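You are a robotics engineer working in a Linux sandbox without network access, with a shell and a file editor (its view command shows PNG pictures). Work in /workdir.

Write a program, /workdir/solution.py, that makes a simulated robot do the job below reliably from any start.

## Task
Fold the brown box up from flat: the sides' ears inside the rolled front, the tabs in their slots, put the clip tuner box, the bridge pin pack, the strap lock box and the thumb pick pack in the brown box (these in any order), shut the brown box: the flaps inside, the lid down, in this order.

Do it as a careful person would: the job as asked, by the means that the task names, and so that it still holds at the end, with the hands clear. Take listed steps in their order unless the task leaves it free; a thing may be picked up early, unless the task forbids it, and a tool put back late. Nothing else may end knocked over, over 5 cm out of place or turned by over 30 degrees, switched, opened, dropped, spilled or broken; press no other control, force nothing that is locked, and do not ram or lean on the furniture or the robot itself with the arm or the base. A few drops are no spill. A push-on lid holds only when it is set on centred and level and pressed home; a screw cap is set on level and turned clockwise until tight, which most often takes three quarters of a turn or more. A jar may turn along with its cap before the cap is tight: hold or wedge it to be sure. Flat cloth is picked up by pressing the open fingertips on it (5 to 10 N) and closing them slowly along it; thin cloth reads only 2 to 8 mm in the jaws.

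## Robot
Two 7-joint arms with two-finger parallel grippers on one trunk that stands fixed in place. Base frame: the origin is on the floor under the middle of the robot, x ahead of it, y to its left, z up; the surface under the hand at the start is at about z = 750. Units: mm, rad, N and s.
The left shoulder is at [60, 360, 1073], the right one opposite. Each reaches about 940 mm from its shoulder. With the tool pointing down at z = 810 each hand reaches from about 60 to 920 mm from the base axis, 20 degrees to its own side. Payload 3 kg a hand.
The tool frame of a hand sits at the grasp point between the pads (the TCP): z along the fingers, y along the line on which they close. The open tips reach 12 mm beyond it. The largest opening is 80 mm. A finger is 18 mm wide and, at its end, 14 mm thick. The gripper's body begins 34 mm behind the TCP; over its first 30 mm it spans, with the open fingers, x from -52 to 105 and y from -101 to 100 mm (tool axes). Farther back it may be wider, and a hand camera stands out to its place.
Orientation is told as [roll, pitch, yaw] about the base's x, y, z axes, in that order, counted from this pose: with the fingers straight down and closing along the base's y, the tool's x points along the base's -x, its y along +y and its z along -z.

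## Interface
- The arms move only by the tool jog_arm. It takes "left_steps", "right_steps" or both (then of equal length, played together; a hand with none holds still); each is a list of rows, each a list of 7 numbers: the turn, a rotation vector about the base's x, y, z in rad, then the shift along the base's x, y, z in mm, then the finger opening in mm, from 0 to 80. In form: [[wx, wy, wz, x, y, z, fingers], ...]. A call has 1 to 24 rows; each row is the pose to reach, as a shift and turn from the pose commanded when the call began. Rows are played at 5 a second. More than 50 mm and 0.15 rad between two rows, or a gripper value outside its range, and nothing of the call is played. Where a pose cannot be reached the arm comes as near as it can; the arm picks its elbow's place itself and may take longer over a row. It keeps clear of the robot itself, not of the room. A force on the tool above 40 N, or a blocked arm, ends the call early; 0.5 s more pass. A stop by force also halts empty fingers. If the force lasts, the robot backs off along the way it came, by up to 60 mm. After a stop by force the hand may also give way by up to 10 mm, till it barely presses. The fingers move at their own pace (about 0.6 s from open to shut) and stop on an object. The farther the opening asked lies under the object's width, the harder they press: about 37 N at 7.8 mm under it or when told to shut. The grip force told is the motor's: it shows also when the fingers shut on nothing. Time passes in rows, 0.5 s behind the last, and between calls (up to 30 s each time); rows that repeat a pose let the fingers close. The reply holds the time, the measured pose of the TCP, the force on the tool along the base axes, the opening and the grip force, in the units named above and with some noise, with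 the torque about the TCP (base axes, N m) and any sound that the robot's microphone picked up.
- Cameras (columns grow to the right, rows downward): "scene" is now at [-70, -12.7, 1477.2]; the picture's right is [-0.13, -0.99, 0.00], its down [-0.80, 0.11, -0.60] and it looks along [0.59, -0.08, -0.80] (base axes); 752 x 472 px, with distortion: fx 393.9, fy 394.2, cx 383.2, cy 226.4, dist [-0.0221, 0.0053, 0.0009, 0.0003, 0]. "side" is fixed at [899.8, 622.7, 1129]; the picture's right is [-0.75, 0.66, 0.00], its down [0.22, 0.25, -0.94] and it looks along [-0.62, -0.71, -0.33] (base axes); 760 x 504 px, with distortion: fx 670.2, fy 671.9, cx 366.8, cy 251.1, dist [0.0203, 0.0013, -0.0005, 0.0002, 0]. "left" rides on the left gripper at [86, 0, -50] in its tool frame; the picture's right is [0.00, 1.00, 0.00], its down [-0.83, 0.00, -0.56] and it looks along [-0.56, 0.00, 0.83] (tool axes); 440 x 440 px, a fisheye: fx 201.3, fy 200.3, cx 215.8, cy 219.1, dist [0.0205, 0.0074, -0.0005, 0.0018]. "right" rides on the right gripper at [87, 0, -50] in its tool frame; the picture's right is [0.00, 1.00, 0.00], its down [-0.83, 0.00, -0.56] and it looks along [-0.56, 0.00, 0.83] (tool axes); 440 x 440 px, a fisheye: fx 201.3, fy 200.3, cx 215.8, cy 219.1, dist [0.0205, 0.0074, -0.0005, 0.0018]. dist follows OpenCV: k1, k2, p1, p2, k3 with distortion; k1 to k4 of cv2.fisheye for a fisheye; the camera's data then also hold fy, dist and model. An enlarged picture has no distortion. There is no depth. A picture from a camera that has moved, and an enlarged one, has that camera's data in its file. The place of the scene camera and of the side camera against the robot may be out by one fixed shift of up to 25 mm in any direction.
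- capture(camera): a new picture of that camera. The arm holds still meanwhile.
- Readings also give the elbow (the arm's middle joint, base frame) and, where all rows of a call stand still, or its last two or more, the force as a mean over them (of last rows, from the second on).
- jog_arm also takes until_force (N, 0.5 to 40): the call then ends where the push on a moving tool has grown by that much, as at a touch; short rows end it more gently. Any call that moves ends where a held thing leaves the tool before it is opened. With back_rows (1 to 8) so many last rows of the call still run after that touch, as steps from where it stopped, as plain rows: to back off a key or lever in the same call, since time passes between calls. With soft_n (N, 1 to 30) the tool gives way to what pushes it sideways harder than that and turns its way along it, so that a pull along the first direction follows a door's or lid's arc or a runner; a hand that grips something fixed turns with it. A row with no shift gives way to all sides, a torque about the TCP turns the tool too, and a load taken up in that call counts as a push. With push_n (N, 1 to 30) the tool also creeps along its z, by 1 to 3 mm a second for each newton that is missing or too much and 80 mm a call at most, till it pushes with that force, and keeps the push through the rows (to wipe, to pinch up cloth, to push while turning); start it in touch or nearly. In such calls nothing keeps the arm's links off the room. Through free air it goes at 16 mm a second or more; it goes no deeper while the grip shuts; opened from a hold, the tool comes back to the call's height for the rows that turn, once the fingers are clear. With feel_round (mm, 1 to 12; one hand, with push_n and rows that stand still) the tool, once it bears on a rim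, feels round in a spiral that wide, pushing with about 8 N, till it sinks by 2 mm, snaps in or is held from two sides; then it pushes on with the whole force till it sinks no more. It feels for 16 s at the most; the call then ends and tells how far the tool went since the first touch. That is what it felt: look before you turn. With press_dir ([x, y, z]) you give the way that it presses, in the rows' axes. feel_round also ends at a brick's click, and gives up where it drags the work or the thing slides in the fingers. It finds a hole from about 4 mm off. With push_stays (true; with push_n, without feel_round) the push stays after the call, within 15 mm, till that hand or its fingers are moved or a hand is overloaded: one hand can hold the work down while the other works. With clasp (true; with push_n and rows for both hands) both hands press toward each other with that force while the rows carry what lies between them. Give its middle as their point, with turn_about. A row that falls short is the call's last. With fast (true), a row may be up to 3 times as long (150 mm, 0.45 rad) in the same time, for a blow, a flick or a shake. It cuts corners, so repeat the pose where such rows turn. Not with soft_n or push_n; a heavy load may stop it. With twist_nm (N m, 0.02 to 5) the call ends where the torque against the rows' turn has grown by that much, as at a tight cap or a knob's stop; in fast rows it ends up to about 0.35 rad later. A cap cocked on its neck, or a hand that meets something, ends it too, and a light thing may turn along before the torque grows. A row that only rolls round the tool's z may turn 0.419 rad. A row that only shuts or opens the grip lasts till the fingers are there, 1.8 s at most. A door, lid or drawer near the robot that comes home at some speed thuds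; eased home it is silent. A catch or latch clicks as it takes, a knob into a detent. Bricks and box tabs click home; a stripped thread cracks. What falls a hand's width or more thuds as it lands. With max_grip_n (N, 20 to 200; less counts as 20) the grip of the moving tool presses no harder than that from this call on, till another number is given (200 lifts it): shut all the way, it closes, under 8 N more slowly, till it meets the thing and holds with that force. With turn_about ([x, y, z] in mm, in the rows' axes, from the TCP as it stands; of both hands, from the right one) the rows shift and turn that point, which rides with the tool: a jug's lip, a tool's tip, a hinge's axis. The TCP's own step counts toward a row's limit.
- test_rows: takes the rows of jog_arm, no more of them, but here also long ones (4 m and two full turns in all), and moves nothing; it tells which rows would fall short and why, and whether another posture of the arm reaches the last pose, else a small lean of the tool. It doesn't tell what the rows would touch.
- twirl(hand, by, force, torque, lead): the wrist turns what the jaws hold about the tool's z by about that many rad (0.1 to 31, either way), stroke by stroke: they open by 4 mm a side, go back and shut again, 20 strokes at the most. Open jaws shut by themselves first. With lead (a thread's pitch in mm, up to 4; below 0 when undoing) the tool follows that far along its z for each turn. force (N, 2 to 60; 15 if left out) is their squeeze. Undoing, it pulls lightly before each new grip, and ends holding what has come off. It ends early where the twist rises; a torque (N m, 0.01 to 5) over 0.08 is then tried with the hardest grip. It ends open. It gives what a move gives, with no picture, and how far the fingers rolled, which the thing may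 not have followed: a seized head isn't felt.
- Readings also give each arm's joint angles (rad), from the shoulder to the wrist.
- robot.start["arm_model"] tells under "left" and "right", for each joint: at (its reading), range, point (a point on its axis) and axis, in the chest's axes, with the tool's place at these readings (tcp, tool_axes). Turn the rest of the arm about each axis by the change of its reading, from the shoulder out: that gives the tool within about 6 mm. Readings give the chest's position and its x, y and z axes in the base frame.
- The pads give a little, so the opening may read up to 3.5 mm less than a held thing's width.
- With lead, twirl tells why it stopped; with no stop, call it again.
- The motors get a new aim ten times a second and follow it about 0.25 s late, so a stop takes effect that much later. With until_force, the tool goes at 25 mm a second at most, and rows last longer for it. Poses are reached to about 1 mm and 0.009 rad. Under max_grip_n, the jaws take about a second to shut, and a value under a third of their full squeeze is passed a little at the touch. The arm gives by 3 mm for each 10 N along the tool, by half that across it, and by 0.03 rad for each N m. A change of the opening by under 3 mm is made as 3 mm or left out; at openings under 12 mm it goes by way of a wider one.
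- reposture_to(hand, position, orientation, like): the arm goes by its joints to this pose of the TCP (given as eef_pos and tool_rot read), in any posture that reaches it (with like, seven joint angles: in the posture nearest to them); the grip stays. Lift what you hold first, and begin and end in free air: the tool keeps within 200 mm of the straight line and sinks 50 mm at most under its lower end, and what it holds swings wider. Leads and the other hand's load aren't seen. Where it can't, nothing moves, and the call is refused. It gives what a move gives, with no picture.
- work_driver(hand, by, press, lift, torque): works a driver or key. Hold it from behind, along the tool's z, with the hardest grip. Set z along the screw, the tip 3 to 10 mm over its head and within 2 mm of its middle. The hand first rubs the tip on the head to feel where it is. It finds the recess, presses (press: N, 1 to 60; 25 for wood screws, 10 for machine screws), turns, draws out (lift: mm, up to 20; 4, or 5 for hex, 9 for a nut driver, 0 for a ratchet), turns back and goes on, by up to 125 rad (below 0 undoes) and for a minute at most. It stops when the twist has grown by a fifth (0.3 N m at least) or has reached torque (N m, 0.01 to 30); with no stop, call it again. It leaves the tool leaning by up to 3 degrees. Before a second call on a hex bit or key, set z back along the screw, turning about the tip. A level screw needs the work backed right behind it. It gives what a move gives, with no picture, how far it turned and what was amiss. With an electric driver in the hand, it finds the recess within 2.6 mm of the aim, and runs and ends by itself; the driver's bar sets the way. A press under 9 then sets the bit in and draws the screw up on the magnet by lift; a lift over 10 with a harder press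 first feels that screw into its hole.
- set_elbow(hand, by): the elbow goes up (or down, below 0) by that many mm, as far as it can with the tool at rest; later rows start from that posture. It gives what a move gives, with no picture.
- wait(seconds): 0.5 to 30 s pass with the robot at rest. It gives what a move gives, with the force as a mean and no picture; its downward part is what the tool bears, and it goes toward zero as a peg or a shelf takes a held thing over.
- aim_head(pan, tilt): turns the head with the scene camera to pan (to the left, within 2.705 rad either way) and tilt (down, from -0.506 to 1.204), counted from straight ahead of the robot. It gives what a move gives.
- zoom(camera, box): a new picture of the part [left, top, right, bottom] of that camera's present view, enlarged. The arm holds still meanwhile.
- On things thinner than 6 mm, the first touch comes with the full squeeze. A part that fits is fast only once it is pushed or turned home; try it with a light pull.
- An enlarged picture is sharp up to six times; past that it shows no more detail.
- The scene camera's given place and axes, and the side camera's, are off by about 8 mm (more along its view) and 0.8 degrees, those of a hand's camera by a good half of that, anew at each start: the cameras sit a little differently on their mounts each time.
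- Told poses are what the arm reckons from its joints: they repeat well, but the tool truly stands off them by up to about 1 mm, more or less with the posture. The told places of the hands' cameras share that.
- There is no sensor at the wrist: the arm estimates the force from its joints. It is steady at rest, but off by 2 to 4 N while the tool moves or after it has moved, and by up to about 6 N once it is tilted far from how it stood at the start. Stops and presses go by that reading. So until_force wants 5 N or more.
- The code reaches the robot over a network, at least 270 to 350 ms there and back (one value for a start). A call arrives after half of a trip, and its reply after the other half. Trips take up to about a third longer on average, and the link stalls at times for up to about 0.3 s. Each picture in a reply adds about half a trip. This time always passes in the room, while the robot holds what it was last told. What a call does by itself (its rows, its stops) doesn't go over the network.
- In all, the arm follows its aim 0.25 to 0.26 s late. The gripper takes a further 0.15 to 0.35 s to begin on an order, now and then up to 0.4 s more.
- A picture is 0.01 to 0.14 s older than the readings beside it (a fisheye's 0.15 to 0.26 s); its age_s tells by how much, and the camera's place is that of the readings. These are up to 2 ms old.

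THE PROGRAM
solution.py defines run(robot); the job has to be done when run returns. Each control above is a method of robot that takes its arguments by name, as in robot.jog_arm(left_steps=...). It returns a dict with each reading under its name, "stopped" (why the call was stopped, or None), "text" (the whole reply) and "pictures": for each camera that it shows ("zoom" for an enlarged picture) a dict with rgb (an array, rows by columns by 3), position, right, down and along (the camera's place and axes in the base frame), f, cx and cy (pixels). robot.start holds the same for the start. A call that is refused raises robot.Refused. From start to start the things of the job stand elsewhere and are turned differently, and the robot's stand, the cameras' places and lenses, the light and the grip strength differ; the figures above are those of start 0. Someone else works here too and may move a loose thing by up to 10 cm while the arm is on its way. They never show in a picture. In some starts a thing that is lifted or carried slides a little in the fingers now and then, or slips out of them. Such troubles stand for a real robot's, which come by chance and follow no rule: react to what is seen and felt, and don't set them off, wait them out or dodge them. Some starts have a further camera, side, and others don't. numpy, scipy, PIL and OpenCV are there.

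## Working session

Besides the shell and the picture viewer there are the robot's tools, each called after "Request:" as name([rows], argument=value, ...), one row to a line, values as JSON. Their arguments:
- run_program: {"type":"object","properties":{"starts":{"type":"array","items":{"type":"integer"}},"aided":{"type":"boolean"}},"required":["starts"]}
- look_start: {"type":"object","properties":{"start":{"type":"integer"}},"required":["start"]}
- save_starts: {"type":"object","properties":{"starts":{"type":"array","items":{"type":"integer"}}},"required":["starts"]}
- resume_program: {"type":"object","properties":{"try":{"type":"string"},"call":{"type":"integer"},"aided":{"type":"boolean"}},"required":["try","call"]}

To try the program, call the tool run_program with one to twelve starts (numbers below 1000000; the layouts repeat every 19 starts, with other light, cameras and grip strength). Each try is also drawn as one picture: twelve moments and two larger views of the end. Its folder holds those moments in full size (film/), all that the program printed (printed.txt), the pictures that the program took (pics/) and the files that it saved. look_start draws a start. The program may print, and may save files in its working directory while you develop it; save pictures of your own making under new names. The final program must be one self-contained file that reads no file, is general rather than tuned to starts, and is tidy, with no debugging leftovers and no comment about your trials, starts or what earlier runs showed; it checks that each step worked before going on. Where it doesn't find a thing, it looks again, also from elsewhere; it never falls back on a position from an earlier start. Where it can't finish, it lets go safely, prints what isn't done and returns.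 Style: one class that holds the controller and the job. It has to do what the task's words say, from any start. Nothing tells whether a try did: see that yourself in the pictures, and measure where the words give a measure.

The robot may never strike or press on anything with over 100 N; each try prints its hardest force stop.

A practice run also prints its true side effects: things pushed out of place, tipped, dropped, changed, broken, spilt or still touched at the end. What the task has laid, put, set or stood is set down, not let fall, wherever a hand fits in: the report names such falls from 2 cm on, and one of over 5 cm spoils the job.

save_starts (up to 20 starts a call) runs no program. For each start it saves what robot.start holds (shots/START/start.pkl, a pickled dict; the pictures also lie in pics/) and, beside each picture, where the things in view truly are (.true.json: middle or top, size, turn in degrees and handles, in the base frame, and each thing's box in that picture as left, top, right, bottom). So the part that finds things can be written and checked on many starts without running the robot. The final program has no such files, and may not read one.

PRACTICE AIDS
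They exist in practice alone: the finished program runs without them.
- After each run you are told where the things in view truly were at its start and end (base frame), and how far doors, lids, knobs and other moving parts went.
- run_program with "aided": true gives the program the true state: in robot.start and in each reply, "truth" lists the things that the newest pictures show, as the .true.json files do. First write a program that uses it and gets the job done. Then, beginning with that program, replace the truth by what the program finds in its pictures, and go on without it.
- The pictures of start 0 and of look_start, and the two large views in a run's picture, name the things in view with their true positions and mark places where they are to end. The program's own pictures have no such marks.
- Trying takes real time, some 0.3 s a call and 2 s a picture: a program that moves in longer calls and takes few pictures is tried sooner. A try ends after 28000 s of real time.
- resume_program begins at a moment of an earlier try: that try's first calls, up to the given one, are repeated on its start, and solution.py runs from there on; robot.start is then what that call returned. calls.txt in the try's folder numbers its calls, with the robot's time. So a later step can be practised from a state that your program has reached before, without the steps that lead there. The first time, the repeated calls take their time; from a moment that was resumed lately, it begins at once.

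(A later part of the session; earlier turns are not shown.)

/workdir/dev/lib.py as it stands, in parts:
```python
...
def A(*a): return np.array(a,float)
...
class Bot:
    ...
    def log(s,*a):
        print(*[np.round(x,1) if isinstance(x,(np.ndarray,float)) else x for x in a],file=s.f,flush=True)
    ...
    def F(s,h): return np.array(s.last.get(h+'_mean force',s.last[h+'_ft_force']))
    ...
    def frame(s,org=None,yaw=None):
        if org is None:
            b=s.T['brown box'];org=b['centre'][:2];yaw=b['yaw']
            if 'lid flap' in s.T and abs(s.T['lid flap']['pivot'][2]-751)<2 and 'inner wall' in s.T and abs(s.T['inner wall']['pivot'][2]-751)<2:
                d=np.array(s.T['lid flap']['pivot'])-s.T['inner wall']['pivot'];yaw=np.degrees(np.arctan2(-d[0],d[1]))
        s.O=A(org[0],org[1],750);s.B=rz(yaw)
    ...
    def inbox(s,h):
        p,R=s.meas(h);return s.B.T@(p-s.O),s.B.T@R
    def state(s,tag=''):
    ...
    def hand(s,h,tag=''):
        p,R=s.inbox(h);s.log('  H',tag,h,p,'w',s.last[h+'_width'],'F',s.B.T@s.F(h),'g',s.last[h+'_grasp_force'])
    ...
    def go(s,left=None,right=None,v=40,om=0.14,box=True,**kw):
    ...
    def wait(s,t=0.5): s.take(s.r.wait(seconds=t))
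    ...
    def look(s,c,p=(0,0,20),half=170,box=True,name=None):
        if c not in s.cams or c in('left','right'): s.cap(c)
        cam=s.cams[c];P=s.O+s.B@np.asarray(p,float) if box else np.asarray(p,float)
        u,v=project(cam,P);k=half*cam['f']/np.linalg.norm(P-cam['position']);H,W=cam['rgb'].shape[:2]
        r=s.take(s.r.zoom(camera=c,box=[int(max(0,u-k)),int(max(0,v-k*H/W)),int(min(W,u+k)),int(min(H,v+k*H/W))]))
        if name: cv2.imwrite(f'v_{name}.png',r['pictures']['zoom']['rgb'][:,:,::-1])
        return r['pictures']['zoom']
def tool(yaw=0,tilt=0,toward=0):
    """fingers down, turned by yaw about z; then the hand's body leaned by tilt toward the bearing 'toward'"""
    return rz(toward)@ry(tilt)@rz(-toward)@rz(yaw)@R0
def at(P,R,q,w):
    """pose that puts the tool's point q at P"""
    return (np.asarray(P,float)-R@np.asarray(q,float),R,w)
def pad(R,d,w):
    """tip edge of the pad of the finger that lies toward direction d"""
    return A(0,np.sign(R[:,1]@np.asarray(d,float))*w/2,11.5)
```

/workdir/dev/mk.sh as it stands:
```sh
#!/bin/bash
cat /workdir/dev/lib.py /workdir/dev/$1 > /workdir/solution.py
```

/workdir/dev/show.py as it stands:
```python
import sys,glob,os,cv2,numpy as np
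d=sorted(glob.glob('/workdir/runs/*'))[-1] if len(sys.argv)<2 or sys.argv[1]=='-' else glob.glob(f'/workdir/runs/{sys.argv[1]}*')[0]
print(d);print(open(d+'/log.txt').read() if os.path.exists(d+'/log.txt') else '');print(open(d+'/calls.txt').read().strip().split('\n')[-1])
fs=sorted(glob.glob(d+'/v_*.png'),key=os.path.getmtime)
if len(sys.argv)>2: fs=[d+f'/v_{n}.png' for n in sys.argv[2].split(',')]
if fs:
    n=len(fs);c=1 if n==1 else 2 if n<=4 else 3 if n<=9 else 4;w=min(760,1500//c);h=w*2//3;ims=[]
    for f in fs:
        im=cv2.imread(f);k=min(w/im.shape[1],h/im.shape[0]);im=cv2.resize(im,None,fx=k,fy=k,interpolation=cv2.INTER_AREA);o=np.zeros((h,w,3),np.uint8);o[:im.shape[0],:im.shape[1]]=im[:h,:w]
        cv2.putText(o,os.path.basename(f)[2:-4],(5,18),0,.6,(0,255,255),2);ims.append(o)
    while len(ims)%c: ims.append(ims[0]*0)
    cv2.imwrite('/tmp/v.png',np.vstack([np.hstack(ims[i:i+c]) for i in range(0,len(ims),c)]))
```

```bash
cd /workdir/dev; cat > e2.py <<'E'
def run(robot):
    b=Bot(robot);b.frame((470,-182),3.4)
    RL=tool(-90,20,90);RR=tool(90,3,0);q=pad(RR,(1,0,0),80);Y=-15
    b.go(left=at((0,65,60),RL,(0,0,12),80),right=at((126,Y,60),RR,q,80))
    b.go(left=at((0,65,12),RL,(0,0,12),80),right=at((126,Y,8),RR,q,80))
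    b.go(left=at((0,65,-3),RL,(0,0,12),80),right=at((126,Y,0.3),RR,q,80),v=3);b.hand('left','pressed');b.hand('right','table')
    for x in(119,116,113.5):
        b.go(right=at((x,Y,0.3),RR,q,80),v=3);b.hand('right',x)
    r=113.5-68.6
    def arc(a0,a1,rr): return [at((68.6+rr*np.cos(a),Y,0.3+rr*np.sin(a)),RR,q,80) for a in np.radians(np.linspace(a0,a1,4))]
    for a0,a in((0,5),(5,10),(10,20),(20,35),(35,50)):
        b.go(right=arc(a0,a,r));b.hand('right',a);b.look('side',(90,Y,20),80,name=f'a{a}');b.state()
    b.go(right=at((68.6+r*.707+25,Y,r*.707+10),RR,q,80));b.look('side',(90,Y,20),80,name=f'b');b.state('free')
E
./mk.sh e2.py
```

```text
(no output)
```

Request:
run_program(starts=[0], aided=true)

```text
start 0: the program ran to its end; ended at 23 s after 18 calls; force stops 0; side effects: order box is still touched; picture: runs/006_start0/film.png
truly, at the start (base frame, mm): brown box middle [470.0, -182.0, 751.0], turned 3.0 degrees; clip tuner box middle [413.0, -466.0, 759.0], turned -106.0 degrees; brown box inside top [470.0, -181.0, 753.0], turned 3.0 degrees; bridge pin pack middle [383.0, 216.0, 758.0], turned -86.0 degrees; strap lock box middle [568.0, -462.0, 759.0], turned 48.0 degrees; thumb pick pack middle [511.0, 246.0, 758.0], turned -52.0 degrees; brown box inner wall middle [480.0, -355.0, 751.0], turned to 0.0 degrees (shut 90.0, open 0.0); brown box wall top middle [478.0, -327.0, 751.0], turned to -0.0 degrees (shut 90.0, open 0.0); brown box right front ear middle [571.0, -294.0, 751.0], turned to -0.0 degrees (shut 90.0, open 0.0); brown box front wall middle [477.0, -299.0, 751.0], turned to -0.0 degrees (shut 90.0, open 0.0); cross screwdriver middle [645.0, 120.0, 765.0], turned -97.0 degrees; brown box left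 front ear middle [383.0, -305.0, 751.0], turned to -0.0 degrees (shut 90.0, open 0.0); largest hex key middle [727.0, 130.0, 765.0], turned to -0.0 degrees (shut 0.0, open 180.0); microfibre cloth middle [737.0, -402.0, 753.0], its own corners [[602.0, -290.0, 753.0], [623.0, -528.0, 754.0], [864.0, -509.0, 753.0], [843.0, -271.0, 753.0]], 100% lying open; second hex key middle [733.0, 136.0, 765.0], turned to -0.0 degrees (shut 0.0, open 180.0); third hex key middle [737.0, 141.0, 765.0], turned to -0.0 degrees (shut 0.0, open 180.0)
truly, at the end (base frame, mm): brown box middle [469.0, -184.0, 751.0], turned 3.0 degrees; clip tuner box middle [413.0, -466.0, 759.0], turned -106.0 degrees; brown box inside top [469.0, -182.0, 753.0], turned 3.0 degrees; bridge pin pack middle [383.0, 216.0, 758.0], turned -86.0 degrees; strap lock box middle [568.0, -462.0, 759.0], turned 48.0 degrees; thumb pick pack middle [511.0, 246.0, 758.0], turned -52.0 degrees; brown box back wall middle [463.0, -67.0, 752.0], turned to 0.2 degrees (shut 90.0, open 0.0); brown box right side middle [563.0, -179.0, 752.0], turned to 0.1 degrees (shut 90.0, open 0.0); marker pen middle [635.0, -160.0, 759.0], turned -99.0 degrees; brown box right back ear middle [557.0, -63.0, 752.0], turned to 0.1 degrees (shut 90.0, open 0.0); brown box left back ear middle [369.0, -72.0, 752.0], turned to 0.1 degrees (shut 90.0, open 0.0); brown box left side middle [375.0, -188.0, 752.0], turned to 0.1 degrees (shut 90.0, open 0.0); brown box right front ear middle [568.0, -297.0, 752.0], turned to 0.0 degrees (shut 90.0, open 0.0); brown box front wall middle [475.0, -300.0, 752.0], turned to 0.1 degrees (shut 90.0, open 0.0); brown box lid middle [458.0, 44.0, 752.0], turned to -0.2 degrees (shut 90.0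, open 0.0); brown box wall top middle [476.0, -329.0, 752.0], turned to 0.0 degrees (shut 90.0, open 0.0)
truly, parts that move: brown box inner wall turns from 90 (shut) to 0 (open) degrees: 0 at the start, 0 to 0 on the way, 0 at the end; brown box wall top turns from 90 (shut) to 0 (open) degrees: -0 at the start, -0 to -0 on the way, 0 at the end; brown box right front ear turns from 90 (shut) to 0 (open) degrees: -0 at the start, -0 to -0 on the way, 0 at the end; brown box front wall turns from 90 (shut) to 0 (open) degrees: -0 at the start, -0 to 0.1 on the way, 0.1 at the end; brown box left front ear turns from 90 (shut) to 0 (open) degrees: -0 at the start, -0 to -0 on the way, -0 at the end; largest hex key turns from 0 (shut) to 180 (open) degrees: -0 at the start, -0 to -0 on the way, -0 at the end; second hex key turns from 0 (shut) to 180 (open) degrees: -0 at the start, -0 to -0 on the way, -0 at the end; third hex key turns from 0 (shut) to 180 (open) degrees: -0 at the start, -0 to -0 on the way, -0 at the end
```

```bash
cd /workdir/dev; python3 show.py
```

```text
/workdir/runs/006_start0
  H pressed left [ 0.1 68.9 17.3] w 80.0 F [-2.6  2.8 19.9] g 0.0
  H table right [ 86.8 -14.8  15. ] w 80.0 F [ 0.9 -0.6  3.7] g 0.0
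  H 119 right [ 80.1 -14.6  14.7] w 80.0 F [ 3.8 -1.8  2.7] g 0.0
  H 116 right [ 79.2 -15.2  15.2] w 80.0 F [ 9.1 -1.5  1. ] g 0.2
  H 113.5 right [ 78.1 -16.   15.5] w 80.0 F [12.5 -3.5  0.8] g 0.1
  H 5 right [ 77.6 -16.   18.8] w 80.0 F [11.1 -5.2 -1. ] g 0.2
  S  rsi=5 bawa=0 rbaea=0(s6) rfrea=-0(s6) lbaea=0(s-1) lsi=0 frwa=-0 wato=-0 li=-0 box[-1. -1.  1.] y3.0 t0
  H 10 right [ 77.  -16.3  22.4] w 80.0 F [11.5 -4.5 -2.2] g 0.2
  S  rsi=9 bawa=0 rbaea=0(s8) rfrea=-0(s9) lbaea=0(s-1) lsi=0 frwa=-0 wato=-0 li=-0 box[-2. -1.  1.] y3.0 t0
  H 20 right [ 71.2 -14.3  29.9] w 80.0 F [ 1.  -0.8 -0.4] g 0.0
  S  rsi=0 bawa=0 rbaea=0(s-1) lbaea=0(s-1) rfrea=0(s1) lsi=0 frwa=0 wato=0 li=-0 box[-2. -2.  1.] y3.0 t0
  H 35 right [ 65.5 -13.8  40.5] w 80.0 F [ 1.6 -0.1 -0.5] g 0.1
  S  rsi=0 bawa=0 rbaea=0(s-1) lbaea=0(s-1) rfrea=0(s1) lsi=0 frwa=0 wato=0 li=-0 box[-1. -2.  1.] y3.0 t0
  H 50 right [ 57.9 -14.7  48.1] w 80.0 F [ 1.5 -0.1 -0.9] g 0.0
  S  bawa=0 rsi=0 rbaea=0(s-1) lbaea=0(s-1) lsi=0 rfrea=0(s1) frwa=0 wato=0 li=-0 box[-1. -2.  1.] y3.0 t0
  S free bawa=0 rsi=0 rbaea=0(s-1) lbaea=0(s-1) lsi=0 rfrea=0(s1) frwa=0 li=-0 wato=0 box[-1. -2.  1.] y3.0 t0

18 22.2 s zoom
```

View /tmp/v.png

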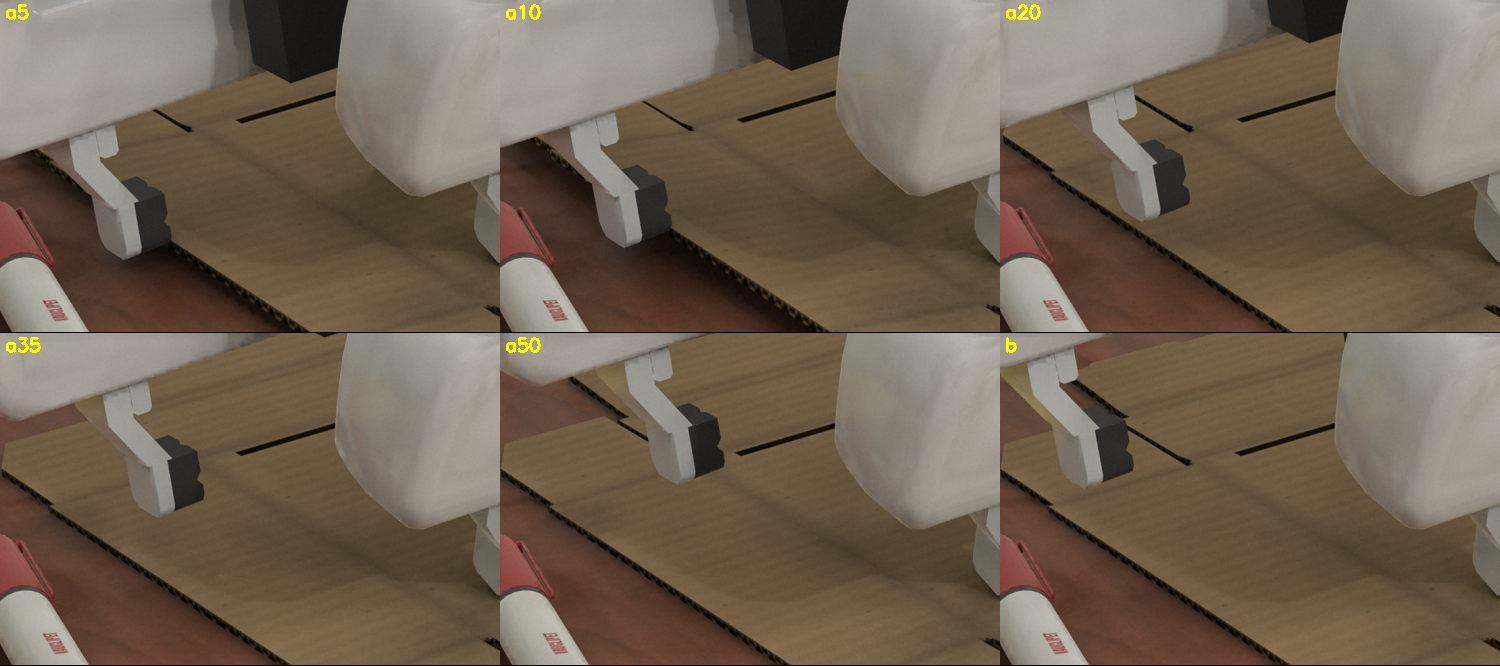

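```bash
cd /workdir/dev; cat > e2.py <<'E'
def run(robot):
    b=Bot(robot);b.frame((470,-182),3.4)
    RL=tool(-90,20,90);RR=tool(90,2.5,0);q=pad(RR,(1,0,0),80);Y=-15
    b.go(left=at((0,65,60),RL,(0,0,12),80),right=at((126,Y,60),RR,q,80))
    b.go(left=at((0,65,12),RL,(0,0,12),80),right=at((126,Y,8),RR,q,80))
    b.go(left=at((0,65,-4),RL,(0,0,12),80),right=at((122,Y,0.3),RR,q,80),v=3);b.hand('left','pressed');b.hand('right','table')
    def P(a,r,dx=0,t=2.5): 
        a=np.radians(a);return at((68.6+r*np.cos(a)+dx,Y,0.3+r*np.sin(a)),tool(90,t,0),q,80)
    path=[P(0,49.5,0),P(0,49.5,-3),P(0,49.5,-6),P(0,49.5,-6)]+[P(a,49,-6,min(20,max(2.5,a))) for a in(5,10,16,23,30,37,45)]
    b.go(right=path);b.hand('right',45);b.look('side',(90,Y,20),80,name=f'a45');b.state()
    b.go(right=[P(55,42,0,20),P(65,38,0,20),P(80,38,-1.5,10),P(90,38,1.5,5)]);b.hand('right',90);b.look('side',(90,Y,20),80,name=f'a90');b.state()
    b.go(right=[P(70,38,0,5),P(50,45,0,5),P(30,60,0,5)]);b.hand('right','free');b.look('side',(90,Y,20),80,name=f'b');b.state('free')
    b.wait(10);b.look('side',(90,Y,20),80);b.state('free 10 s')
E
./mk.sh e2.py
```

```text
(no output)
```

Request:
run_program(starts=[0], aided=true)

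```text
start 0: the program ran to its end; ended at 26 s after 11 calls; force stops 0; side effects: order box is still touched; picture: runs/007_start0/film.png
truly, at the start (base frame, mm): brown box middle [470.0, -182.0, 751.0], turned 3.0 degrees; clip tuner box middle [413.0, -466.0, 759.0], turned -106.0 degrees; brown box inside top [470.0, -181.0, 753.0], turned 3.0 degrees; bridge pin pack middle [383.0, 216.0, 758.0], turned -86.0 degrees; strap lock box middle [568.0, -462.0, 759.0], turned 48.0 degrees; thumb pick pack middle [511.0, 246.0, 758.0], turned -52.0 degrees; brown box inner wall middle [480.0, -355.0, 751.0], turned to 0.0 degrees (shut 90.0, open 0.0); brown box wall top middle [478.0, -327.0, 751.0], turned to -0.0 degrees (shut 90.0, open 0.0); brown box right front ear middle [571.0, -294.0, 751.0], turned to -0.0 degrees (shut 90.0, open 0.0); brown box front wall middle [477.0, -299.0, 751.0], turned to -0.0 degrees (shut 90.0, open 0.0); cross screwdriver middle [645.0, 120.0, 765.0], turned -97.0 degrees; brown box left front ear middle [383.0, -305.0, 751.0], turned to -0.0 degrees (shut 90.0, open 0.0); largest hex key middle [727.0, 130.0, 765.0], turned to -0.0 degrees (shut 0.0, open 180.0); microfibre cloth middle [737.0, -402.0, 753.0], its own corners [[602.0, -290.0, 753.0], [623.0, -528.0, 754.0], [864.0, -509.0, 753.0], [843.0, -271.0, 753.0]], 100% lying open; second hex key middle [733.0, 136.0, 765.0], turned to -0.0 degrees (shut 0.0, open 180.0); third hex key middle [737.0, 141.0, 765.0], turned to -0.0 degrees (shut 0.0, open 180.0)
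truly, at the end (base frame, mm): brown box middle [469.0, -184.0, 751.0], turned 3.0 degrees; clip tuner box middle [413.0, -466.0, 759.0], turned -106.0 degrees; brown box inside top [469.0, -182.0, 753.0], turned 3.0 degrees; bridge pin pack middle [383.0, 216.0, 758.0], turned -86.0 degrees; strap lock box middle [568.0, -462.0, 759.0], turned 48.0 degrees; thumb pick pack middle [511.0, 246.0, 758.0], turned -52.0 degrees; brown box right side middle [563.0, -179.0, 752.0], turned to 0.1 degrees (shut 90.0, open 0.0); brown box back wall middle [463.0, -67.0, 752.0], turned to 0.3 degrees (shut 90.0, open 0.0); marker pen middle [635.0, -160.0, 759.0], turned -99.0 degrees; brown box right back ear middle [557.0, -63.0, 752.0], turned to 0.1 degrees (shut 90.0, open 0.0); brown box left back ear middle [369.0, -72.0, 752.0], turned to 0.1 degrees (shut 90.0, open 0.0); brown box right front ear middle [568.0, -297.0, 752.0], turned to -0.0 degrees (shut 90.0, open 0.0); brown box left side middle [375.0, -188.0, 752.0], turned to 0.1 degrees (shut 90.0, open 0.0); brown box front wall middle [474.0, -300.0, 752.0], turned to -0.0 degrees (shut 90.0, open 0.0); brown box lid middle [458.0, 44.0, 752.0], turned to -0.3 degrees (shut 90.0, open 0.0); brown box wall top middle [476.0, -329.0, 752.0], turned to -0.0 degrees (shut 90.0, open 0.0)
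truly, parts that move: brown box inner wall turns from 90 (shut) to 0 (open) degrees: 0 at the start, 0 to 0 on the way, 0 at the end; brown box wall top turns from 90 (shut) to 0 (open) degrees: -0 at the start, -0 to -0 on the way, -0 at the end; brown box right front ear turns from 90 (shut) to 0 (open) degrees: -0 at the start, -0 to -0 on the way, -0 at the end; brown box front wall turns from 90 (shut) to 0 (open) degrees: -0 at the start, -0 to -0 on the way, -0 at the end; brown box left front ear turns from 90 (shut) to 0 (open) degrees: -0 at the start, -0 to -0 on the way, -0 at the end; largest hex key turns from 0 (shut) to 180 (open) degrees: -0 at the start, -0 to -0 on the way, -0 at the end; second hex key turns from 0 (shut) to 180 (open) degrees: -0 at the start, -0 to -0 on the way, -0 at the end; third hex key turns from 0 (shut) to 180 (open) degrees: -0 at the start, -0 to -0 on the way, -0 at the end
```

```bash
cd /workdir/dev; python3 show.py
```

```text
/workdir/runs/007_start0
  H pressed left [-0.1 69.1 17.1] w 80.0 F [-3.2  3.2 22.1] g 0.1
  H table right [ 83.1 -14.8  14.5] w 80.0 F [1.7 0.2 3.4] g 0.1
  H 45 right [ 63.1 -14.7  59.7] w 80.0 F [ 0.1 -0.3  0.2] g 0.1
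  S  bawa=0 rsi=0 rbaea=0(s-1) lbaea=0(s-1) lsi=0 rfrea=-0(s1) frwa=-0 li=-0 wato=-0 box[-2. -2.  1.] y2.0 t0
  H 90 right [ 31.6 -14.4  53.5] w 80.0 F [ 0.6 -0.6  0.9] g 0.1
  S  bawa=0 rsi=0 rbaea=0(s-1) lbaea=0(s-1) lsi=0 frwa=-0 rfrea=-0(s1) wato=-0 li=-0 box[-2. -2.  1.] y3.0 t0
  H free right [ 81.6 -15.1  45.1] w 80.0 F [-1.2 -0.5  1.6] g 0.1
  S free rsi=0 bawa=0 rbaea=0(s-1) lbaea=0(s-1) rfrea=-0(s1) lsi=0 frwa=-0 li=-0 wato=-0 box[-2. -2.  1.] y3.0 t0
  S free 10 s rsi=0 bawa=0 rbaea=0(s-1) lbaea=0(s-1) rfrea=-0(s1) lsi=0 frwa=-0 li=-0 wato=-0 box[-1. -2.  1.] y3.0 t0

11 25.6 s zoom
```

View /tmp/v.png

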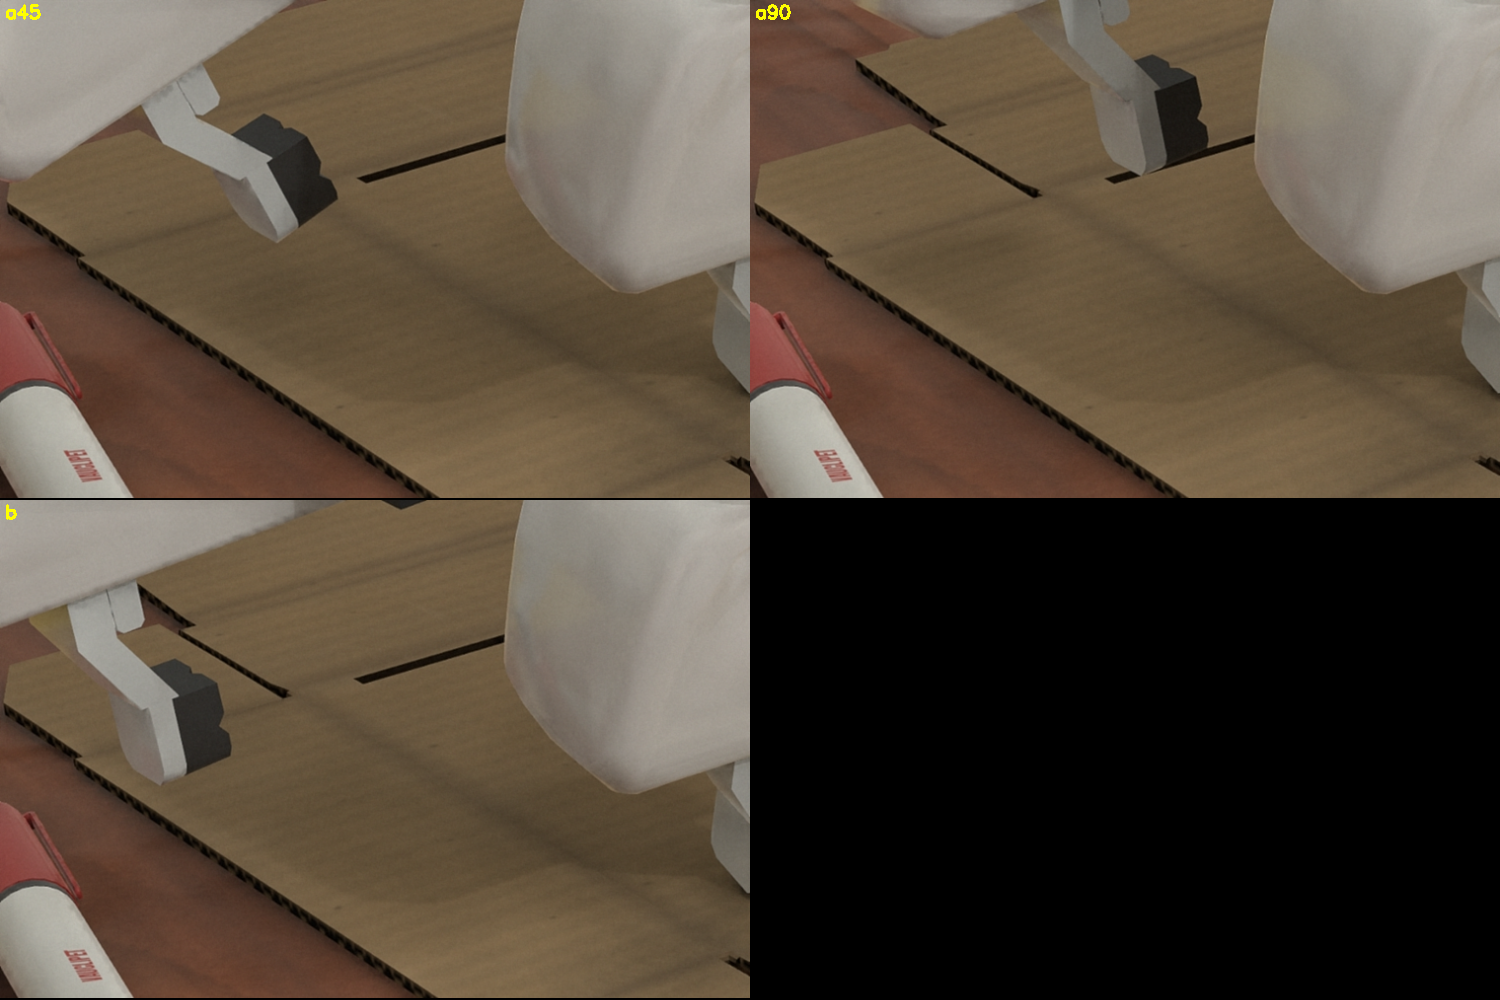

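```bash
cd /workdir/dev; cat >> lib.py <<'E'
def boxframe(b):
    t=b.T['brown box'];b.frame(t['centre'][:2],np.degrees(np.arctan2(b.B[1,0],b.B[0,0])))
E
cat > e2.py <<'E'
def run(robot):
    b=Bot(robot);b.frame((470,-182),3.4)
    RL=tool(-90,20,90)
    b.go(left=at((0,65,60),RL,(0,0,12),80),right=at((126,-50,60),tool(90),(0,0,12),80))
    b.go(left=at((0,65,12),RL,(0,0,12),80))
    b.go(left=at((0,65,-4),RL,(0,0,12),80),v=3)
    b.look('side',(90,0,20),80)
    def trial(name,R,q,w,Y,z0,dx,x0=118.5,dz=0):
        boxframe(b)
        b.go(right=at((x0+8,Y,40),R,q,w));b.go(right=at((x0+8,Y,6),R,q,w));b.go(right=at((x0+4,Y,z0),R,q,w),v=3)
        F0=b.B.T@b.F('right');p,Rm=b.inbox('right');b.log(name,'down',p+Rm@q,F0)
        for a in(0,4,8,12,16,20,25,30,40):
            t=np.radians(a);b.go(right=at((68.6+(x0-68.6)*np.cos(t)-dx,Y,z0+(x0-68.6)*np.sin(t)+dz*a),R,q,w),v=3)
            p,Rm=b.inbox('right');s=b.T['right side']['now'];b.log('   ',a,s,p+Rm@q,b.B.T@b.F('right'))
            if a>5 and s<2: break
        b.go(right=at((x0+15,Y,40),R,q,w));b.log('   rest',b.T['right side']['now'])
        return b.T['right side']['now']>5
    R=tool(90,2.5,0)
    if trial('pad',R,pad(R,(1,0,0),80),80,-15,0,3): return
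    if trial('pad dz',R,pad(R,(1,0,0),80),80,-15,0,6,dz=-0.1): return
    R=tool(0)
    if trial('side',R,A(8.7,0,12),0,-70,-1,4): return
    R=tool(0,4,180)
    if trial('side in',R,A(8.7,0,12),0,-70,-1,4): return
    R=tool(0,10,0)
    if trial('side out',R,A(8.7,0,12),0,-70,1,4): return
E
./mk.sh e2.py
```

```text
(no output)
```

Request:
run_program(starts=[0], aided=true)

```text
start 0: the program ran to its end; ended at 74 s after 56 calls; force stops 0; side effects: order box is still touched; picture: runs/008_start0/film.png
truly, at the start (base frame, mm): brown box middle [470.0, -182.0, 751.0], turned 3.0 degrees; clip tuner box middle [413.0, -466.0, 759.0], turned -106.0 degrees; brown box inside top [470.0, -181.0, 753.0], turned 3.0 degrees; bridge pin pack middle [383.0, 216.0, 758.0], turned -86.0 degrees; strap lock box middle [568.0, -462.0, 759.0], turned 48.0 degrees; thumb pick pack middle [511.0, 246.0, 758.0], turned -52.0 degrees; brown box inner wall middle [480.0, -355.0, 751.0], turned to 0.0 degrees (shut 90.0, open 0.0); brown box wall top middle [478.0, -327.0, 751.0], turned to -0.0 degrees (shut 90.0, open 0.0); brown box right front ear middle [571.0, -294.0, 751.0], turned to -0.0 degrees (shut 90.0, open 0.0); brown box front wall middle [477.0, -299.0, 751.0], turned to -0.0 degrees (shut 90.0, open 0.0); cross screwdriver middle [645.0, 120.0, 765.0], turned -97.0 degrees; brown box left front ear middle [383.0, -305.0, 751.0], turned to -0.0 degrees (shut 90.0, open 0.0); largest hex key middle [727.0, 130.0, 765.0], turned to -0.0 degrees (shut 0.0, open 180.0); microfibre cloth middle [737.0, -402.0, 753.0], its own corners [[602.0, -290.0, 753.0], [623.0, -528.0, 754.0], [864.0, -509.0, 753.0], [843.0, -271.0, 753.0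]], 100% lying open; second hex key middle [733.0, 136.0, 765.0], turned to -0.0 degrees (shut 0.0, open 180.0); third hex key middle [737.0, 141.0, 765.0], turned to -0.0 degrees (shut 0.0, open 180.0)
truly, at the end (base frame, mm): brown box middle [468.0, -185.0, 751.0], turned 2.0 degrees; clip tuner box middle [413.0, -466.0, 759.0], turned -106.0 degrees; brown box inside top [467.0, -183.0, 753.0], turned 2.0 degrees; bridge pin pack middle [383.0, 216.0, 758.0], turned -86.0 degrees; strap lock box middle [568.0, -462.0, 759.0], turned 48.0 degrees; thumb pick pack middle [511.0, 246.0, 758.0], turned -52.0 degrees; brown box back wall middle [464.0, -68.0, 752.0], turned to 0.2 degrees (shut 90.0, open 0.0); brown box right front ear middle [565.0, -300.0, 752.0], turned to -0.0 degrees (shut 90.0, open 0.0); marker pen middle [635.0, -160.0, 759.0], turned -99.0 degrees; brown box right side middle [562.0, -182.0, 752.0], turned to 0.3 degrees (shut 90.0, open 0.0); brown box right back ear middle [558.0, -66.0, 752.0], turned to 0.1 degrees (shut 90.0, open 0.0); brown box left back ear middle [370.0, -72.0, 752.0], turned to 0.1 degrees (shut 90.0, open 0.0); brown box left side middle [373.0, -188.0, 752.0], turned to 0.1 degrees (shut 90.0, open 0.0); brown box lid middle [461.0, 43.0, 752.0], turned to -0.3 degrees (shut 90.0, open 0.0); brown box front wall middle [471.0, -302.0, 752.0], turned to 0.1 degrees (shut 90.0, open 0.0); felt oiling block middle [712.0, -120.0, 763.0], turned 18.0 degrees
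truly, parts that move: brown box inner wall turns from 90 (shut) to 0 (open) degrees: 0 at the start, 0 to 0 on the way, 0 at the end; brown box wall top turns from 90 (shut) to 0 (open) degrees: -0 at the start, -0 to -0 on the way, 0 at the end; brown box right front ear turns from 90 (shut) to 0 (open) degrees: -0 at the start, -0 to -0 on the way, -0 at the end; brown box front wall turns from 90 (shut) to 0 (open) degrees: -0 at the start, -0 to 0.1 on the way, 0.1 at the end; brown box left front ear turns from 90 (shut) to 0 (open) degrees: -0 at the start, -0 to -0 on the way, -0 at the end; largest hex key turns from 0 (shut) to 180 (open) degrees: -0 at the start, -0 to -0 on the way, -0 at the end; second hex key turns from 0 (shut) to 180 (open) degrees: -0 at the start, -0 to -0 on the way, -0 at the end; third hex key turns from 0 (shut) to 180 (open) degrees: -0 at the start, -0 to -0 on the way, -0 at the end
```

```bash
cd /workdir/dev; python3 show.py
```

```text
/workdir/runs/008_start0
pad down [122.5 -14.6   1.3] [0.5 1.1 3.3]
    0 0.2 [118.9 -15.4   1.6] [ 8.9 -0.   0. ]
    4 3.9 [118.3 -15.7   4.7] [ 8.3 -0.6 -2.1]
    8 7.4 [117.7 -15.9   7.9] [ 8.4 -0.9 -2.7]
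    12 10.5 [117.4 -16.   11. ] [ 8.4 -2.4 -2.8]
    16 0.1 [112.8 -14.   14.6] [0.8 0.4 0. ]
   rest 0.1
pad dz down [123.  -14.3   1.4] [-0.1 -1.3  3.6]
    0 1.5 [117.2 -16.1   2.7] [13.4 -1.8  1.3]
    4 3.8 [116.7 -16.4   4.8] [12.3 -2.8 -0.9]
    8 7.5 [116.1 -16.4   8.1] [13.3 -3.9 -1.7]
    12 11.0 [115.8 -16.4  10.9] [13.1 -3.7 -1.6]
    16 14.1 [114.9 -16.5  13.4] [12.4 -3.1 -2.3]
    20 0.2 [109.1 -14.   15.6] [0.2 0.2 0.2]
   rest 0.2
side down [122.6 -68.9   0.3] [0.3 1.  4.6]
    0 0.7 [117.8 -70.5   1. ] [ 9.8 -0.8  1.6]
    4 3.5 [117.2 -70.9   3.3] [ 8.5 -1.1 -0.9]
    8 2.5 [113.6 -69.2   5.8] [ 0.6 -0.2  0.4]
    12 2.5 [113.3 -69.   10.1] [ 0.5  0.2 -0.1]
    16 2.5 [112.7 -69.2  12.9] [ 0.2  0.1 -0.6]
    20 2.5 [111.2 -68.8  16.2] [ 0.2 -0.5 -0.3]
    25 2.5 [109.6 -69.7  20.6] [ 0.   0.4 -0.8]
    30 2.5 [107.8 -69.3  24.3] [-0.1 -0.3  0.1]
    40 2.5 [102.4 -69.1  31.3] [ 1.2  0.4 -0.4]
   rest 2.5
side in down [123.1 -69.4   0.5] [ 1.3 -1.   3.1]
    0 2.6 [117.5 -70.1   0.6] [ 9.9 -2.2  0.8]
    4 4.8 [116.5 -69.9   2.7] [ 7.5 -2.4 -1.2]
    8 6.7 [116.2 -69.7   6.7] [ 6.6 -1.2 -1.9]
    12 2.1 [112.5 -69.1   9.8] [ 1.2 -0.5 -0.3]
    16 2.1 [112.4 -69.   13.4] [ 1.1 -0.3 -0.1]
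    20 2.1 [111.5 -68.9  16.1] [ 0.3  0.4 -0.4]
    25 2.1 [109.3 -69.3  20.5] [ 0.8 -0.4  0.6]
    30 2.1 [107.9 -69.   24.5] [ 0.2 -0.6 -0.1]
    40 2.1 [102.3 -69.4  31.7] [ 0.4  0.6 -0.2]
   rest 2.1
side out down [123.9 -69.    3.6] [ 2.8 -1.3  4.6]
    0 2.2 [117.4 -69.1   3.4] [ 8.1 -1.1  2.6]
    4 0.3 [113.8 -69.1   4.4] [ 1.1 -0.3  1.1]
    8 0.3 [113.7 -69.    8.5] [ 0.4 -0.4 -0.3]
   rest 0.3

56 73.6 s jog_arm
```

```bash
cd /workdir/dev; cat > e2.py <<'E'
def run(robot):
    b=Bot(robot);b.frame((470,-182),3.4)
    RL=tool(-90,20,90);R=tool(0,2.5,-90);q=pad(R,(0,-1,0),80);X=90
    b.go(left=at((0,65,60),RL,(0,0,12),80),right=at((X,-157,60),R,q,80))
    b.go(left=at((0,65,12),RL,(0,0,12),80),right=at((X,-157,6),R,q,80))
    b.go(left=at((0,65,-4),RL,(0,0,12),80),right=at((X,-154,0),R,q,80),v=3)
    b.look('side',(90,-90,20),80)
    def rep(a):
        p,Rm=b.inbox('right');b.log('   ',a,b.T['right front ear']['now'],b.T['right side']['now'],p+Rm@q,b.B.T@b.F('right'))
    def P(a,r,dy=0): t=np.radians(a);return at((X,-89.5-r*np.cos(t)+dy,r*np.sin(t)),R,q,80)
    rep('down')
    for a in(0,5,10,15,20,25,30,40,50,60):
        b.go(right=P(a,60,4),v=3);rep(a)
    b.look('side',(90,-90,20),80,name='60')
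    for a in(70,80,90):
        b.go(right=P(a,50,0),v=5);rep(a)
    b.go(right=[P(a,50,0) for a in(80,70,60,50,40,30,20)],v=5);rep('back')
    b.look('side',(90,-90,20),80,name='back')
    b.wait(10);rep('10 s')
E
./mk.sh e2.py
```

```text
(no output)
```

Request:
run_program(starts=[0], aided=true)

```text
start 0: the program ran to its end; ended at 40 s after 21 calls; force stops 0; side effects: order box is still touched; order box right front ear is still touched; picture: runs/009_start0/film.png
truly, at the start (base frame, mm): brown box middle [470.0, -182.0, 751.0], turned 3.0 degrees; clip tuner box middle [413.0, -466.0, 759.0], turned -106.0 degrees; brown box inside top [470.0, -181.0, 753.0], turned 3.0 degrees; bridge pin pack middle [383.0, 216.0, 758.0], turned -86.0 degrees; strap lock box middle [568.0, -462.0, 759.0], turned 48.0 degrees; thumb pick pack middle [511.0, 246.0, 758.0], turned -52.0 degrees; brown box inner wall middle [480.0, -355.0, 751.0], turned to 0.0 degrees (shut 90.0, open 0.0); brown box wall top middle [478.0, -327.0, 751.0], turned to -0.0 degrees (shut 90.0, open 0.0); brown box right front ear middle [571.0, -294.0, 751.0], turned to -0.0 degrees (shut 90.0, open 0.0); brown box front wall middle [477.0, -299.0, 751.0], turned to -0.0 degrees (shut 90.0, open 0.0); cross screwdriver middle [645.0, 120.0, 765.0], turned -97.0 degrees; brown box left front ear middle [383.0, -305.0, 751.0], turned to -0.0 degrees (shut 90.0, open 0.0); largest hex key middle [727.0, 130.0, 765.0], turned to -0.0 degrees (shut 0.0, open 180.0); microfibre cloth middle [737.0, -402.0, 753.0], its own corners [[602.0, -290.0, 753.0], [623.0, -528.0, 754.0], [864.0, -509.0, 753.0], [843.0, -271.0, 753.0]], 100% lying open; second hex key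 middle [733.0, 136.0, 765.0], turned to -0.0 degrees (shut 0.0, open 180.0); third hex key middle [737.0, 141.0, 765.0], turned to -0.0 degrees (shut 0.0, open 180.0)
truly, at the end (base frame, mm): brown box middle [472.0, -181.0, 751.0], turned 4.0 degrees; clip tuner box middle [413.0, -466.0, 759.0], turned -106.0 degrees; brown box inside top [471.0, -180.0, 753.0], turned 4.0 degrees; bridge pin pack middle [383.0, 216.0, 758.0], turned -86.0 degrees; strap lock box middle [568.0, -462.0, 759.0], turned 48.0 degrees; thumb pick pack middle [511.0, 246.0, 758.0], turned -52.0 degrees; brown box right front ear middle [574.0, -290.0, 761.0], turned to 19.5 degrees (shut 90.0, open 0.0); brown box back wall middle [463.0, -65.0, 751.0], turned to 0.1 degrees (shut 90.0, open 0.0); brown box front wall middle [480.0, -298.0, 752.0], turned to 0.0 degrees (shut 90.0, open 0.0); brown box wall top middle [482.0, -326.0, 752.0], turned to -0.0 degrees (shut 90.0, open 0.0); brown box right back ear middle [557.0, -59.0, 752.0], turned to 0.7 degrees (shut 90.0, open 0.0); brown box left back ear middle [369.0, -72.0, 752.0], turned to 0.1 degrees (shut 90.0, open 0.0); brown box right side middle [565.0, -174.0, 751.0], turned to 0.1 degrees (shut 90.0, open 0.0); brown box inner wall middle [484.0, -354.0, 752.0], turned to -0.0 degrees (shut 90.0, open 0.0); brown box left side middle [378.0, -188.0, 752.0], turned to 0.1 degrees (shut 90.0, open 0.0); marker pen middle [635.0, -160.0, 759.0], turned -99.0 degrees
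truly, parts that move: brown box inner wall turns from 90 (shut) to 0 (open) degrees: 0 at the start, 0 to 0 on the way, -0 at the end; brown box wall top turns from 90 (shut) to 0 (open) degrees: -0 at the start, -0 to -0 on the way, -0 at the end; brown box right front ear turns from 90 (shut) to 0 (open) degrees: -0 at the start, -0 to 90.2 on the way, 19.5 at the end; brown box front wall turns from 90 (shut) to 0 (open) degrees: -0 at the start, -0 to -0 on the way, 0 at the end; brown box left front ear turns from 90 (shut) to 0 (open) degrees: -0 at the start, -0 to -0 on the way, -0 at the end; largest hex key turns from 0 (shut) to 180 (open) degrees: -0 at the start, -0 to -0 on the way, -0 at the end; second hex key turns from 0 (shut) to 180 (open) degrees: -0 at the start, -0 to -0 on the way, -0 at the end; third hex key turns from 0 (shut) to 180 (open) degrees: -0 at the start, -0 to -0 on the way, -0 at the end
```

```bash
cd /workdir/dev; python3 show.py
```

```text
/workdir/runs/009_start0
    down -0.0 0.1 [  90.4 -154.1    1.4] [ 0.8 -2.2  3.5]
    0 -0.0 0.1 [  89.8 -148.7    1.4] [ 0.6 -8.1  2.8]
    5 4.6 0.2 [  90.3 -148.2    6.2] [ 2.  -7.2 -0.5]
    10 9.2 0.3 [  90.4 -147.7   10.9] [ 1.5 -7.7  0.1]
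    15 14.5 0.3 [  90.5 -146.5   16.5] [ 0.8 -7.6  0.1]
    20 19.4 0.2 [  90.7 -145.    21.4] [ 0.1 -8.9  1.1]
    25 24.6 0.2 [  90.7 -142.9   26.4] [ 0.2 -8.6  1.7]
    30 30.5 0.0 [  90.8 -140.2   31.8] [ 0.3 -8.9  2.7]
    40 40.9 0.1 [  90.8 -133.9   40.7] [ 2.8 -7.9  3.9]
    50 51.6 0.0 [  90.8 -126.2   48.6] [ 0.9 -6.2  3.2]
    60 62.6 0.0 [  90.8 -116.6   54.9] [ 0.8 -5.4  4.2]
    70 69.1 -0.1 [  90.9 -110.    57.5] [ -4.4 -10.3  21. ]
    80 80.0 -0.1 [ 90.9 -99.4  60.7] [-6.  -6.6 22.5]
    90 90.2 -0.1 [ 91.  -89.   61.9] [-4.9 -2.5 23.4]
    back 19.6 0.1 [  92.5 -143.5   21.3] [  4.1 -16.5   7.9]
    10 s 19.5 0.1 [  92.6 -143.    21.6] [  4.7 -15.5   7.5]

21 40.1 s wait
```

```bash
cd /workdir/dev; cat > e2.py <<'E'
def run(robot):
    b=Bot(robot);b.frame((470,-182),3.4)
    RL=tool(-90,20,90);R=tool(0,2.5,-90);q=pad(R,(0,-1,0),80);X=90
    b.go(left=at((0,65,60),RL,(0,0,12),80),right=at((X,-157,60),R,q,80))
    b.go(left=at((0,65,12),RL,(0,0,12),80),right=at((X,-157,6),R,q,80))
    b.go(left=at((0,65,-4),RL,(0,0,12),80),right=at((X,-154,0),R,q,80),v=3)
    b.look('side',(90,-90,20),80)
    def rep(a):
        p,Rm=b.inbox('right');b.log('   ',a,b.T['right front ear']['now'],b.T['right side']['now'],p+Rm@q,b.B.T@b.F('right'))
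    def P(a,r,dy=0): t=np.radians(a);return at((X,-88.2-r*np.cos(t)+dy,1+r*np.sin(t)),R,q,80)
    b.go(right=[at((X,-145.5,0),R,q,80)]+[P(a,57) for a in range(5,61,5)],v=5);rep(60)
    b.go(right=P(60,68),v=3);rep('free');b.wait(5);rep('5 s')
    b.go(right=[P(30,75),P(5,75),P(5,50)]);rep('under')
    prev=5
    for top in(75,90,105,120,135,150):
        b.go(right=[P(a,50) for a in range(prev,top+1,5)],v=10);rep(top)
        b.go(right=[P(a,50) for a in range(top,max(4,top-76),-5)],v=10);rep('free');prev=max(5,top-75)
    b.wait(20);rep('20 s')
    b.look('side',(90,-90,20),80,name='back')
E
./mk.sh e2.py
```

```text
(no output)
```

Request:
run_program(starts=[0], aided=true)

```text
start 0: the program ran to its end; ended at 92 s after 22 calls; force stops 0; side effects: order box is still touched; order box right front ear is still touched; picture: runs/010_start0/film.png
truly, at the start (base frame, mm): brown box middle [470.0, -182.0, 751.0], turned 3.0 degrees; clip tuner box middle [413.0, -466.0, 759.0], turned -106.0 degrees; brown box inside top [470.0, -181.0, 753.0], turned 3.0 degrees; bridge pin pack middle [383.0, 216.0, 758.0], turned -86.0 degrees; strap lock box middle [568.0, -462.0, 759.0], turned 48.0 degrees; thumb pick pack middle [511.0, 246.0, 758.0], turned -52.0 degrees; brown box inner wall middle [480.0, -355.0, 751.0], turned to 0.0 degrees (shut 90.0, open 0.0); brown box wall top middle [478.0, -327.0, 751.0], turned to -0.0 degrees (shut 90.0, open 0.0); brown box right front ear middle [571.0, -294.0, 751.0], turned to -0.0 degrees (shut 90.0, open 0.0); brown box front wall middle [477.0, -299.0, 751.0], turned to -0.0 degrees (shut 90.0, open 0.0); cross screwdriver middle [645.0, 120.0, 765.0], turned -97.0 degrees; brown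 box left front ear middle [383.0, -305.0, 751.0], turned to -0.0 degrees (shut 90.0, open 0.0); largest hex key middle [727.0, 130.0, 765.0], turned to -0.0 degrees (shut 0.0, open 180.0); microfibre cloth middle [737.0, -402.0, 753.0], its own corners [[602.0, -290.0, 753.0], [623.0, -528.0, 754.0], [864.0, -509.0, 753.0], [843.0, -271.0, 753.0]], 100% lying open; second hex key middle [733.0, 136.0, 765.0], turned to -0.0 degrees (shut 0.0, open 180.0); third hex key middle [737.0, 141.0, 765.0], turned to -0.0 degrees (shut 0.0, open 180.0)
truly, at the end (base frame, mm): brown box middle [472.0, -182.0, 751.0], turned 4.0 degrees; clip tuner box middle [413.0, -466.0, 759.0], turned -106.0 degrees; brown box inside top [472.0, -181.0, 753.0], turned 4.0 degrees; bridge pin pack middle [383.0, 216.0, 758.0], turned -86.0 degrees; strap lock box middle [568.0, -462.0, 759.0], turned 48.0 degrees; thumb pick pack middle [511.0, 246.0, 758.0], turned -52.0 degrees; brown box right front ear middle [572.0, -269.0, 780.0], turned to 79.0 degrees (shut 90.0, open 0.0); brown box back wall middle [464.0, -66.0, 752.0], turned to 0.2 degrees (shut 90.0, open 0.0); brown box right side middle [566.0, -176.0, 752.0], turned to 0.2 degrees (shut 90.0, open 0.0); brown box right back ear middle [558.0, -60.0, 752.0], turned to 0.2 degrees (shut 90.0, open 0.0); brown box left back ear middle [370.0, -73.0, 752.0], turned to 0.1 degrees (shut 90.0, open 0.0); marker pen middle [635.0, -160.0, 759.0], turned -99.0 degrees; brown box left side middle [378.0, -189.0, 752.0], turned to 0.1 degrees (shut 90.0, open 0.0); brown box front wall middle [480.0, -299.0, 752.0], turned to 0.1 degrees (shut 90.0, open 0.0); brown box wall top middle [482.0, -327.0, 752.0], turned to -0.0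 degrees (shut 90.0, open 0.0); brown box inner wall middle [484.0, -355.0, 752.0], turned to -0.0 degrees (shut 90.0, open 0.0)
truly, parts that move: brown box inner wall turns from 90 (shut) to 0 (open) degrees: 0 at the start, 0 to 0 on the way, -0 at the end; brown box wall top turns from 90 (shut) to 0 (open) degrees: -0 at the start, -0 to -0 on the way, -0 at the end; brown box right front ear turns from 90 (shut) to 0 (open) degrees: -0 at the start, -0 to 142.8 on the way, 79 at the end; brown box front wall turns from 90 (shut) to 0 (open) degrees: -0 at the start, -0 to 0.2 on the way, 0.1 at the end; brown box left front ear turns from 90 (shut) to 0 (open) degrees: -0 at the start, -0 to -0 on the way, -0 at the end; largest hex key turns from 0 (shut) to 180 (open) degrees: -0 at the start, -0 to -0 on the way, -0 at the end; second hex key turns from 0 (shut) to 180 (open) degrees: -0 at the start, -0 to -0 on the way, -0 at the end; third hex key turns from 0 (shut) to 180 (open) degrees: -0 at the start, -0 to -0 on the way, -0 at the end
```

```bash
cd /workdir/dev; python3 show.py
```

```text
/workdir/runs/010_start0
    60 60.3 0.0 [  90.3 -118.6   53.8] [ 0.6 -4.7  6.1]
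    free 27.5 0.1 [  90.2 -121.4   59.9] [-0.5  0.3 -0.7]
    5 s 27.4 0.1 [  90.2 -121.5   60. ] [-0.6  0.3 -0.7]
    under 27.4 0.1 [  89.7 -137.9    5.8] [-0.1 -1.4  0.6]
    75 79.3 0.1 [  89.9 -101.1   49.7] [-0.3 -1.9 -0.1]
    free 38.9 0.1 [  89.7 -137.9    5.9] [ 0.7 -0.2  2.3]
    90 93.5 0.3 [ 90.3 -87.8  51.4] [-0.3 -2.5  0.2]
    free 46.4 0.1 [  90.2 -136.3   13.7] [0.5 0.8 1.9]
    105 108.4 0.2 [ 90.  -75.1  49.4] [ 0.4 -2.2  0.5]
    free 54.9 0.1 [  90.5 -131.2   25.9] [ 0.1 -0.1  0.9]
    120 123.6 0.2 [ 89.6 -63.4  44.6] [ 0.3 -3.2  1.6]
    free 63.4 0.1 [  90.  -123.    36.9] [-0.  -0.1  1.7]
    135 133.3 0.2 [ 91.6 -56.   38.8] [ -1.3 -12.4   8.3]
    free 71.2 0.2 [  90.3 -112.4   44.4] [-1.  -0.   2.1]
    150 142.8 0.2 [ 93.8 -49.7  33.2] [ -3.6 -20.   22. ]
    free 78.6 0.2 [  89.6 -100.5   49.7] [0.1 1.5 1. ]
    20 s 79.0 0.2 [  89.6 -100.3   49.7] [-0.   1.5  0.8]

22 91.7 s zoom
```

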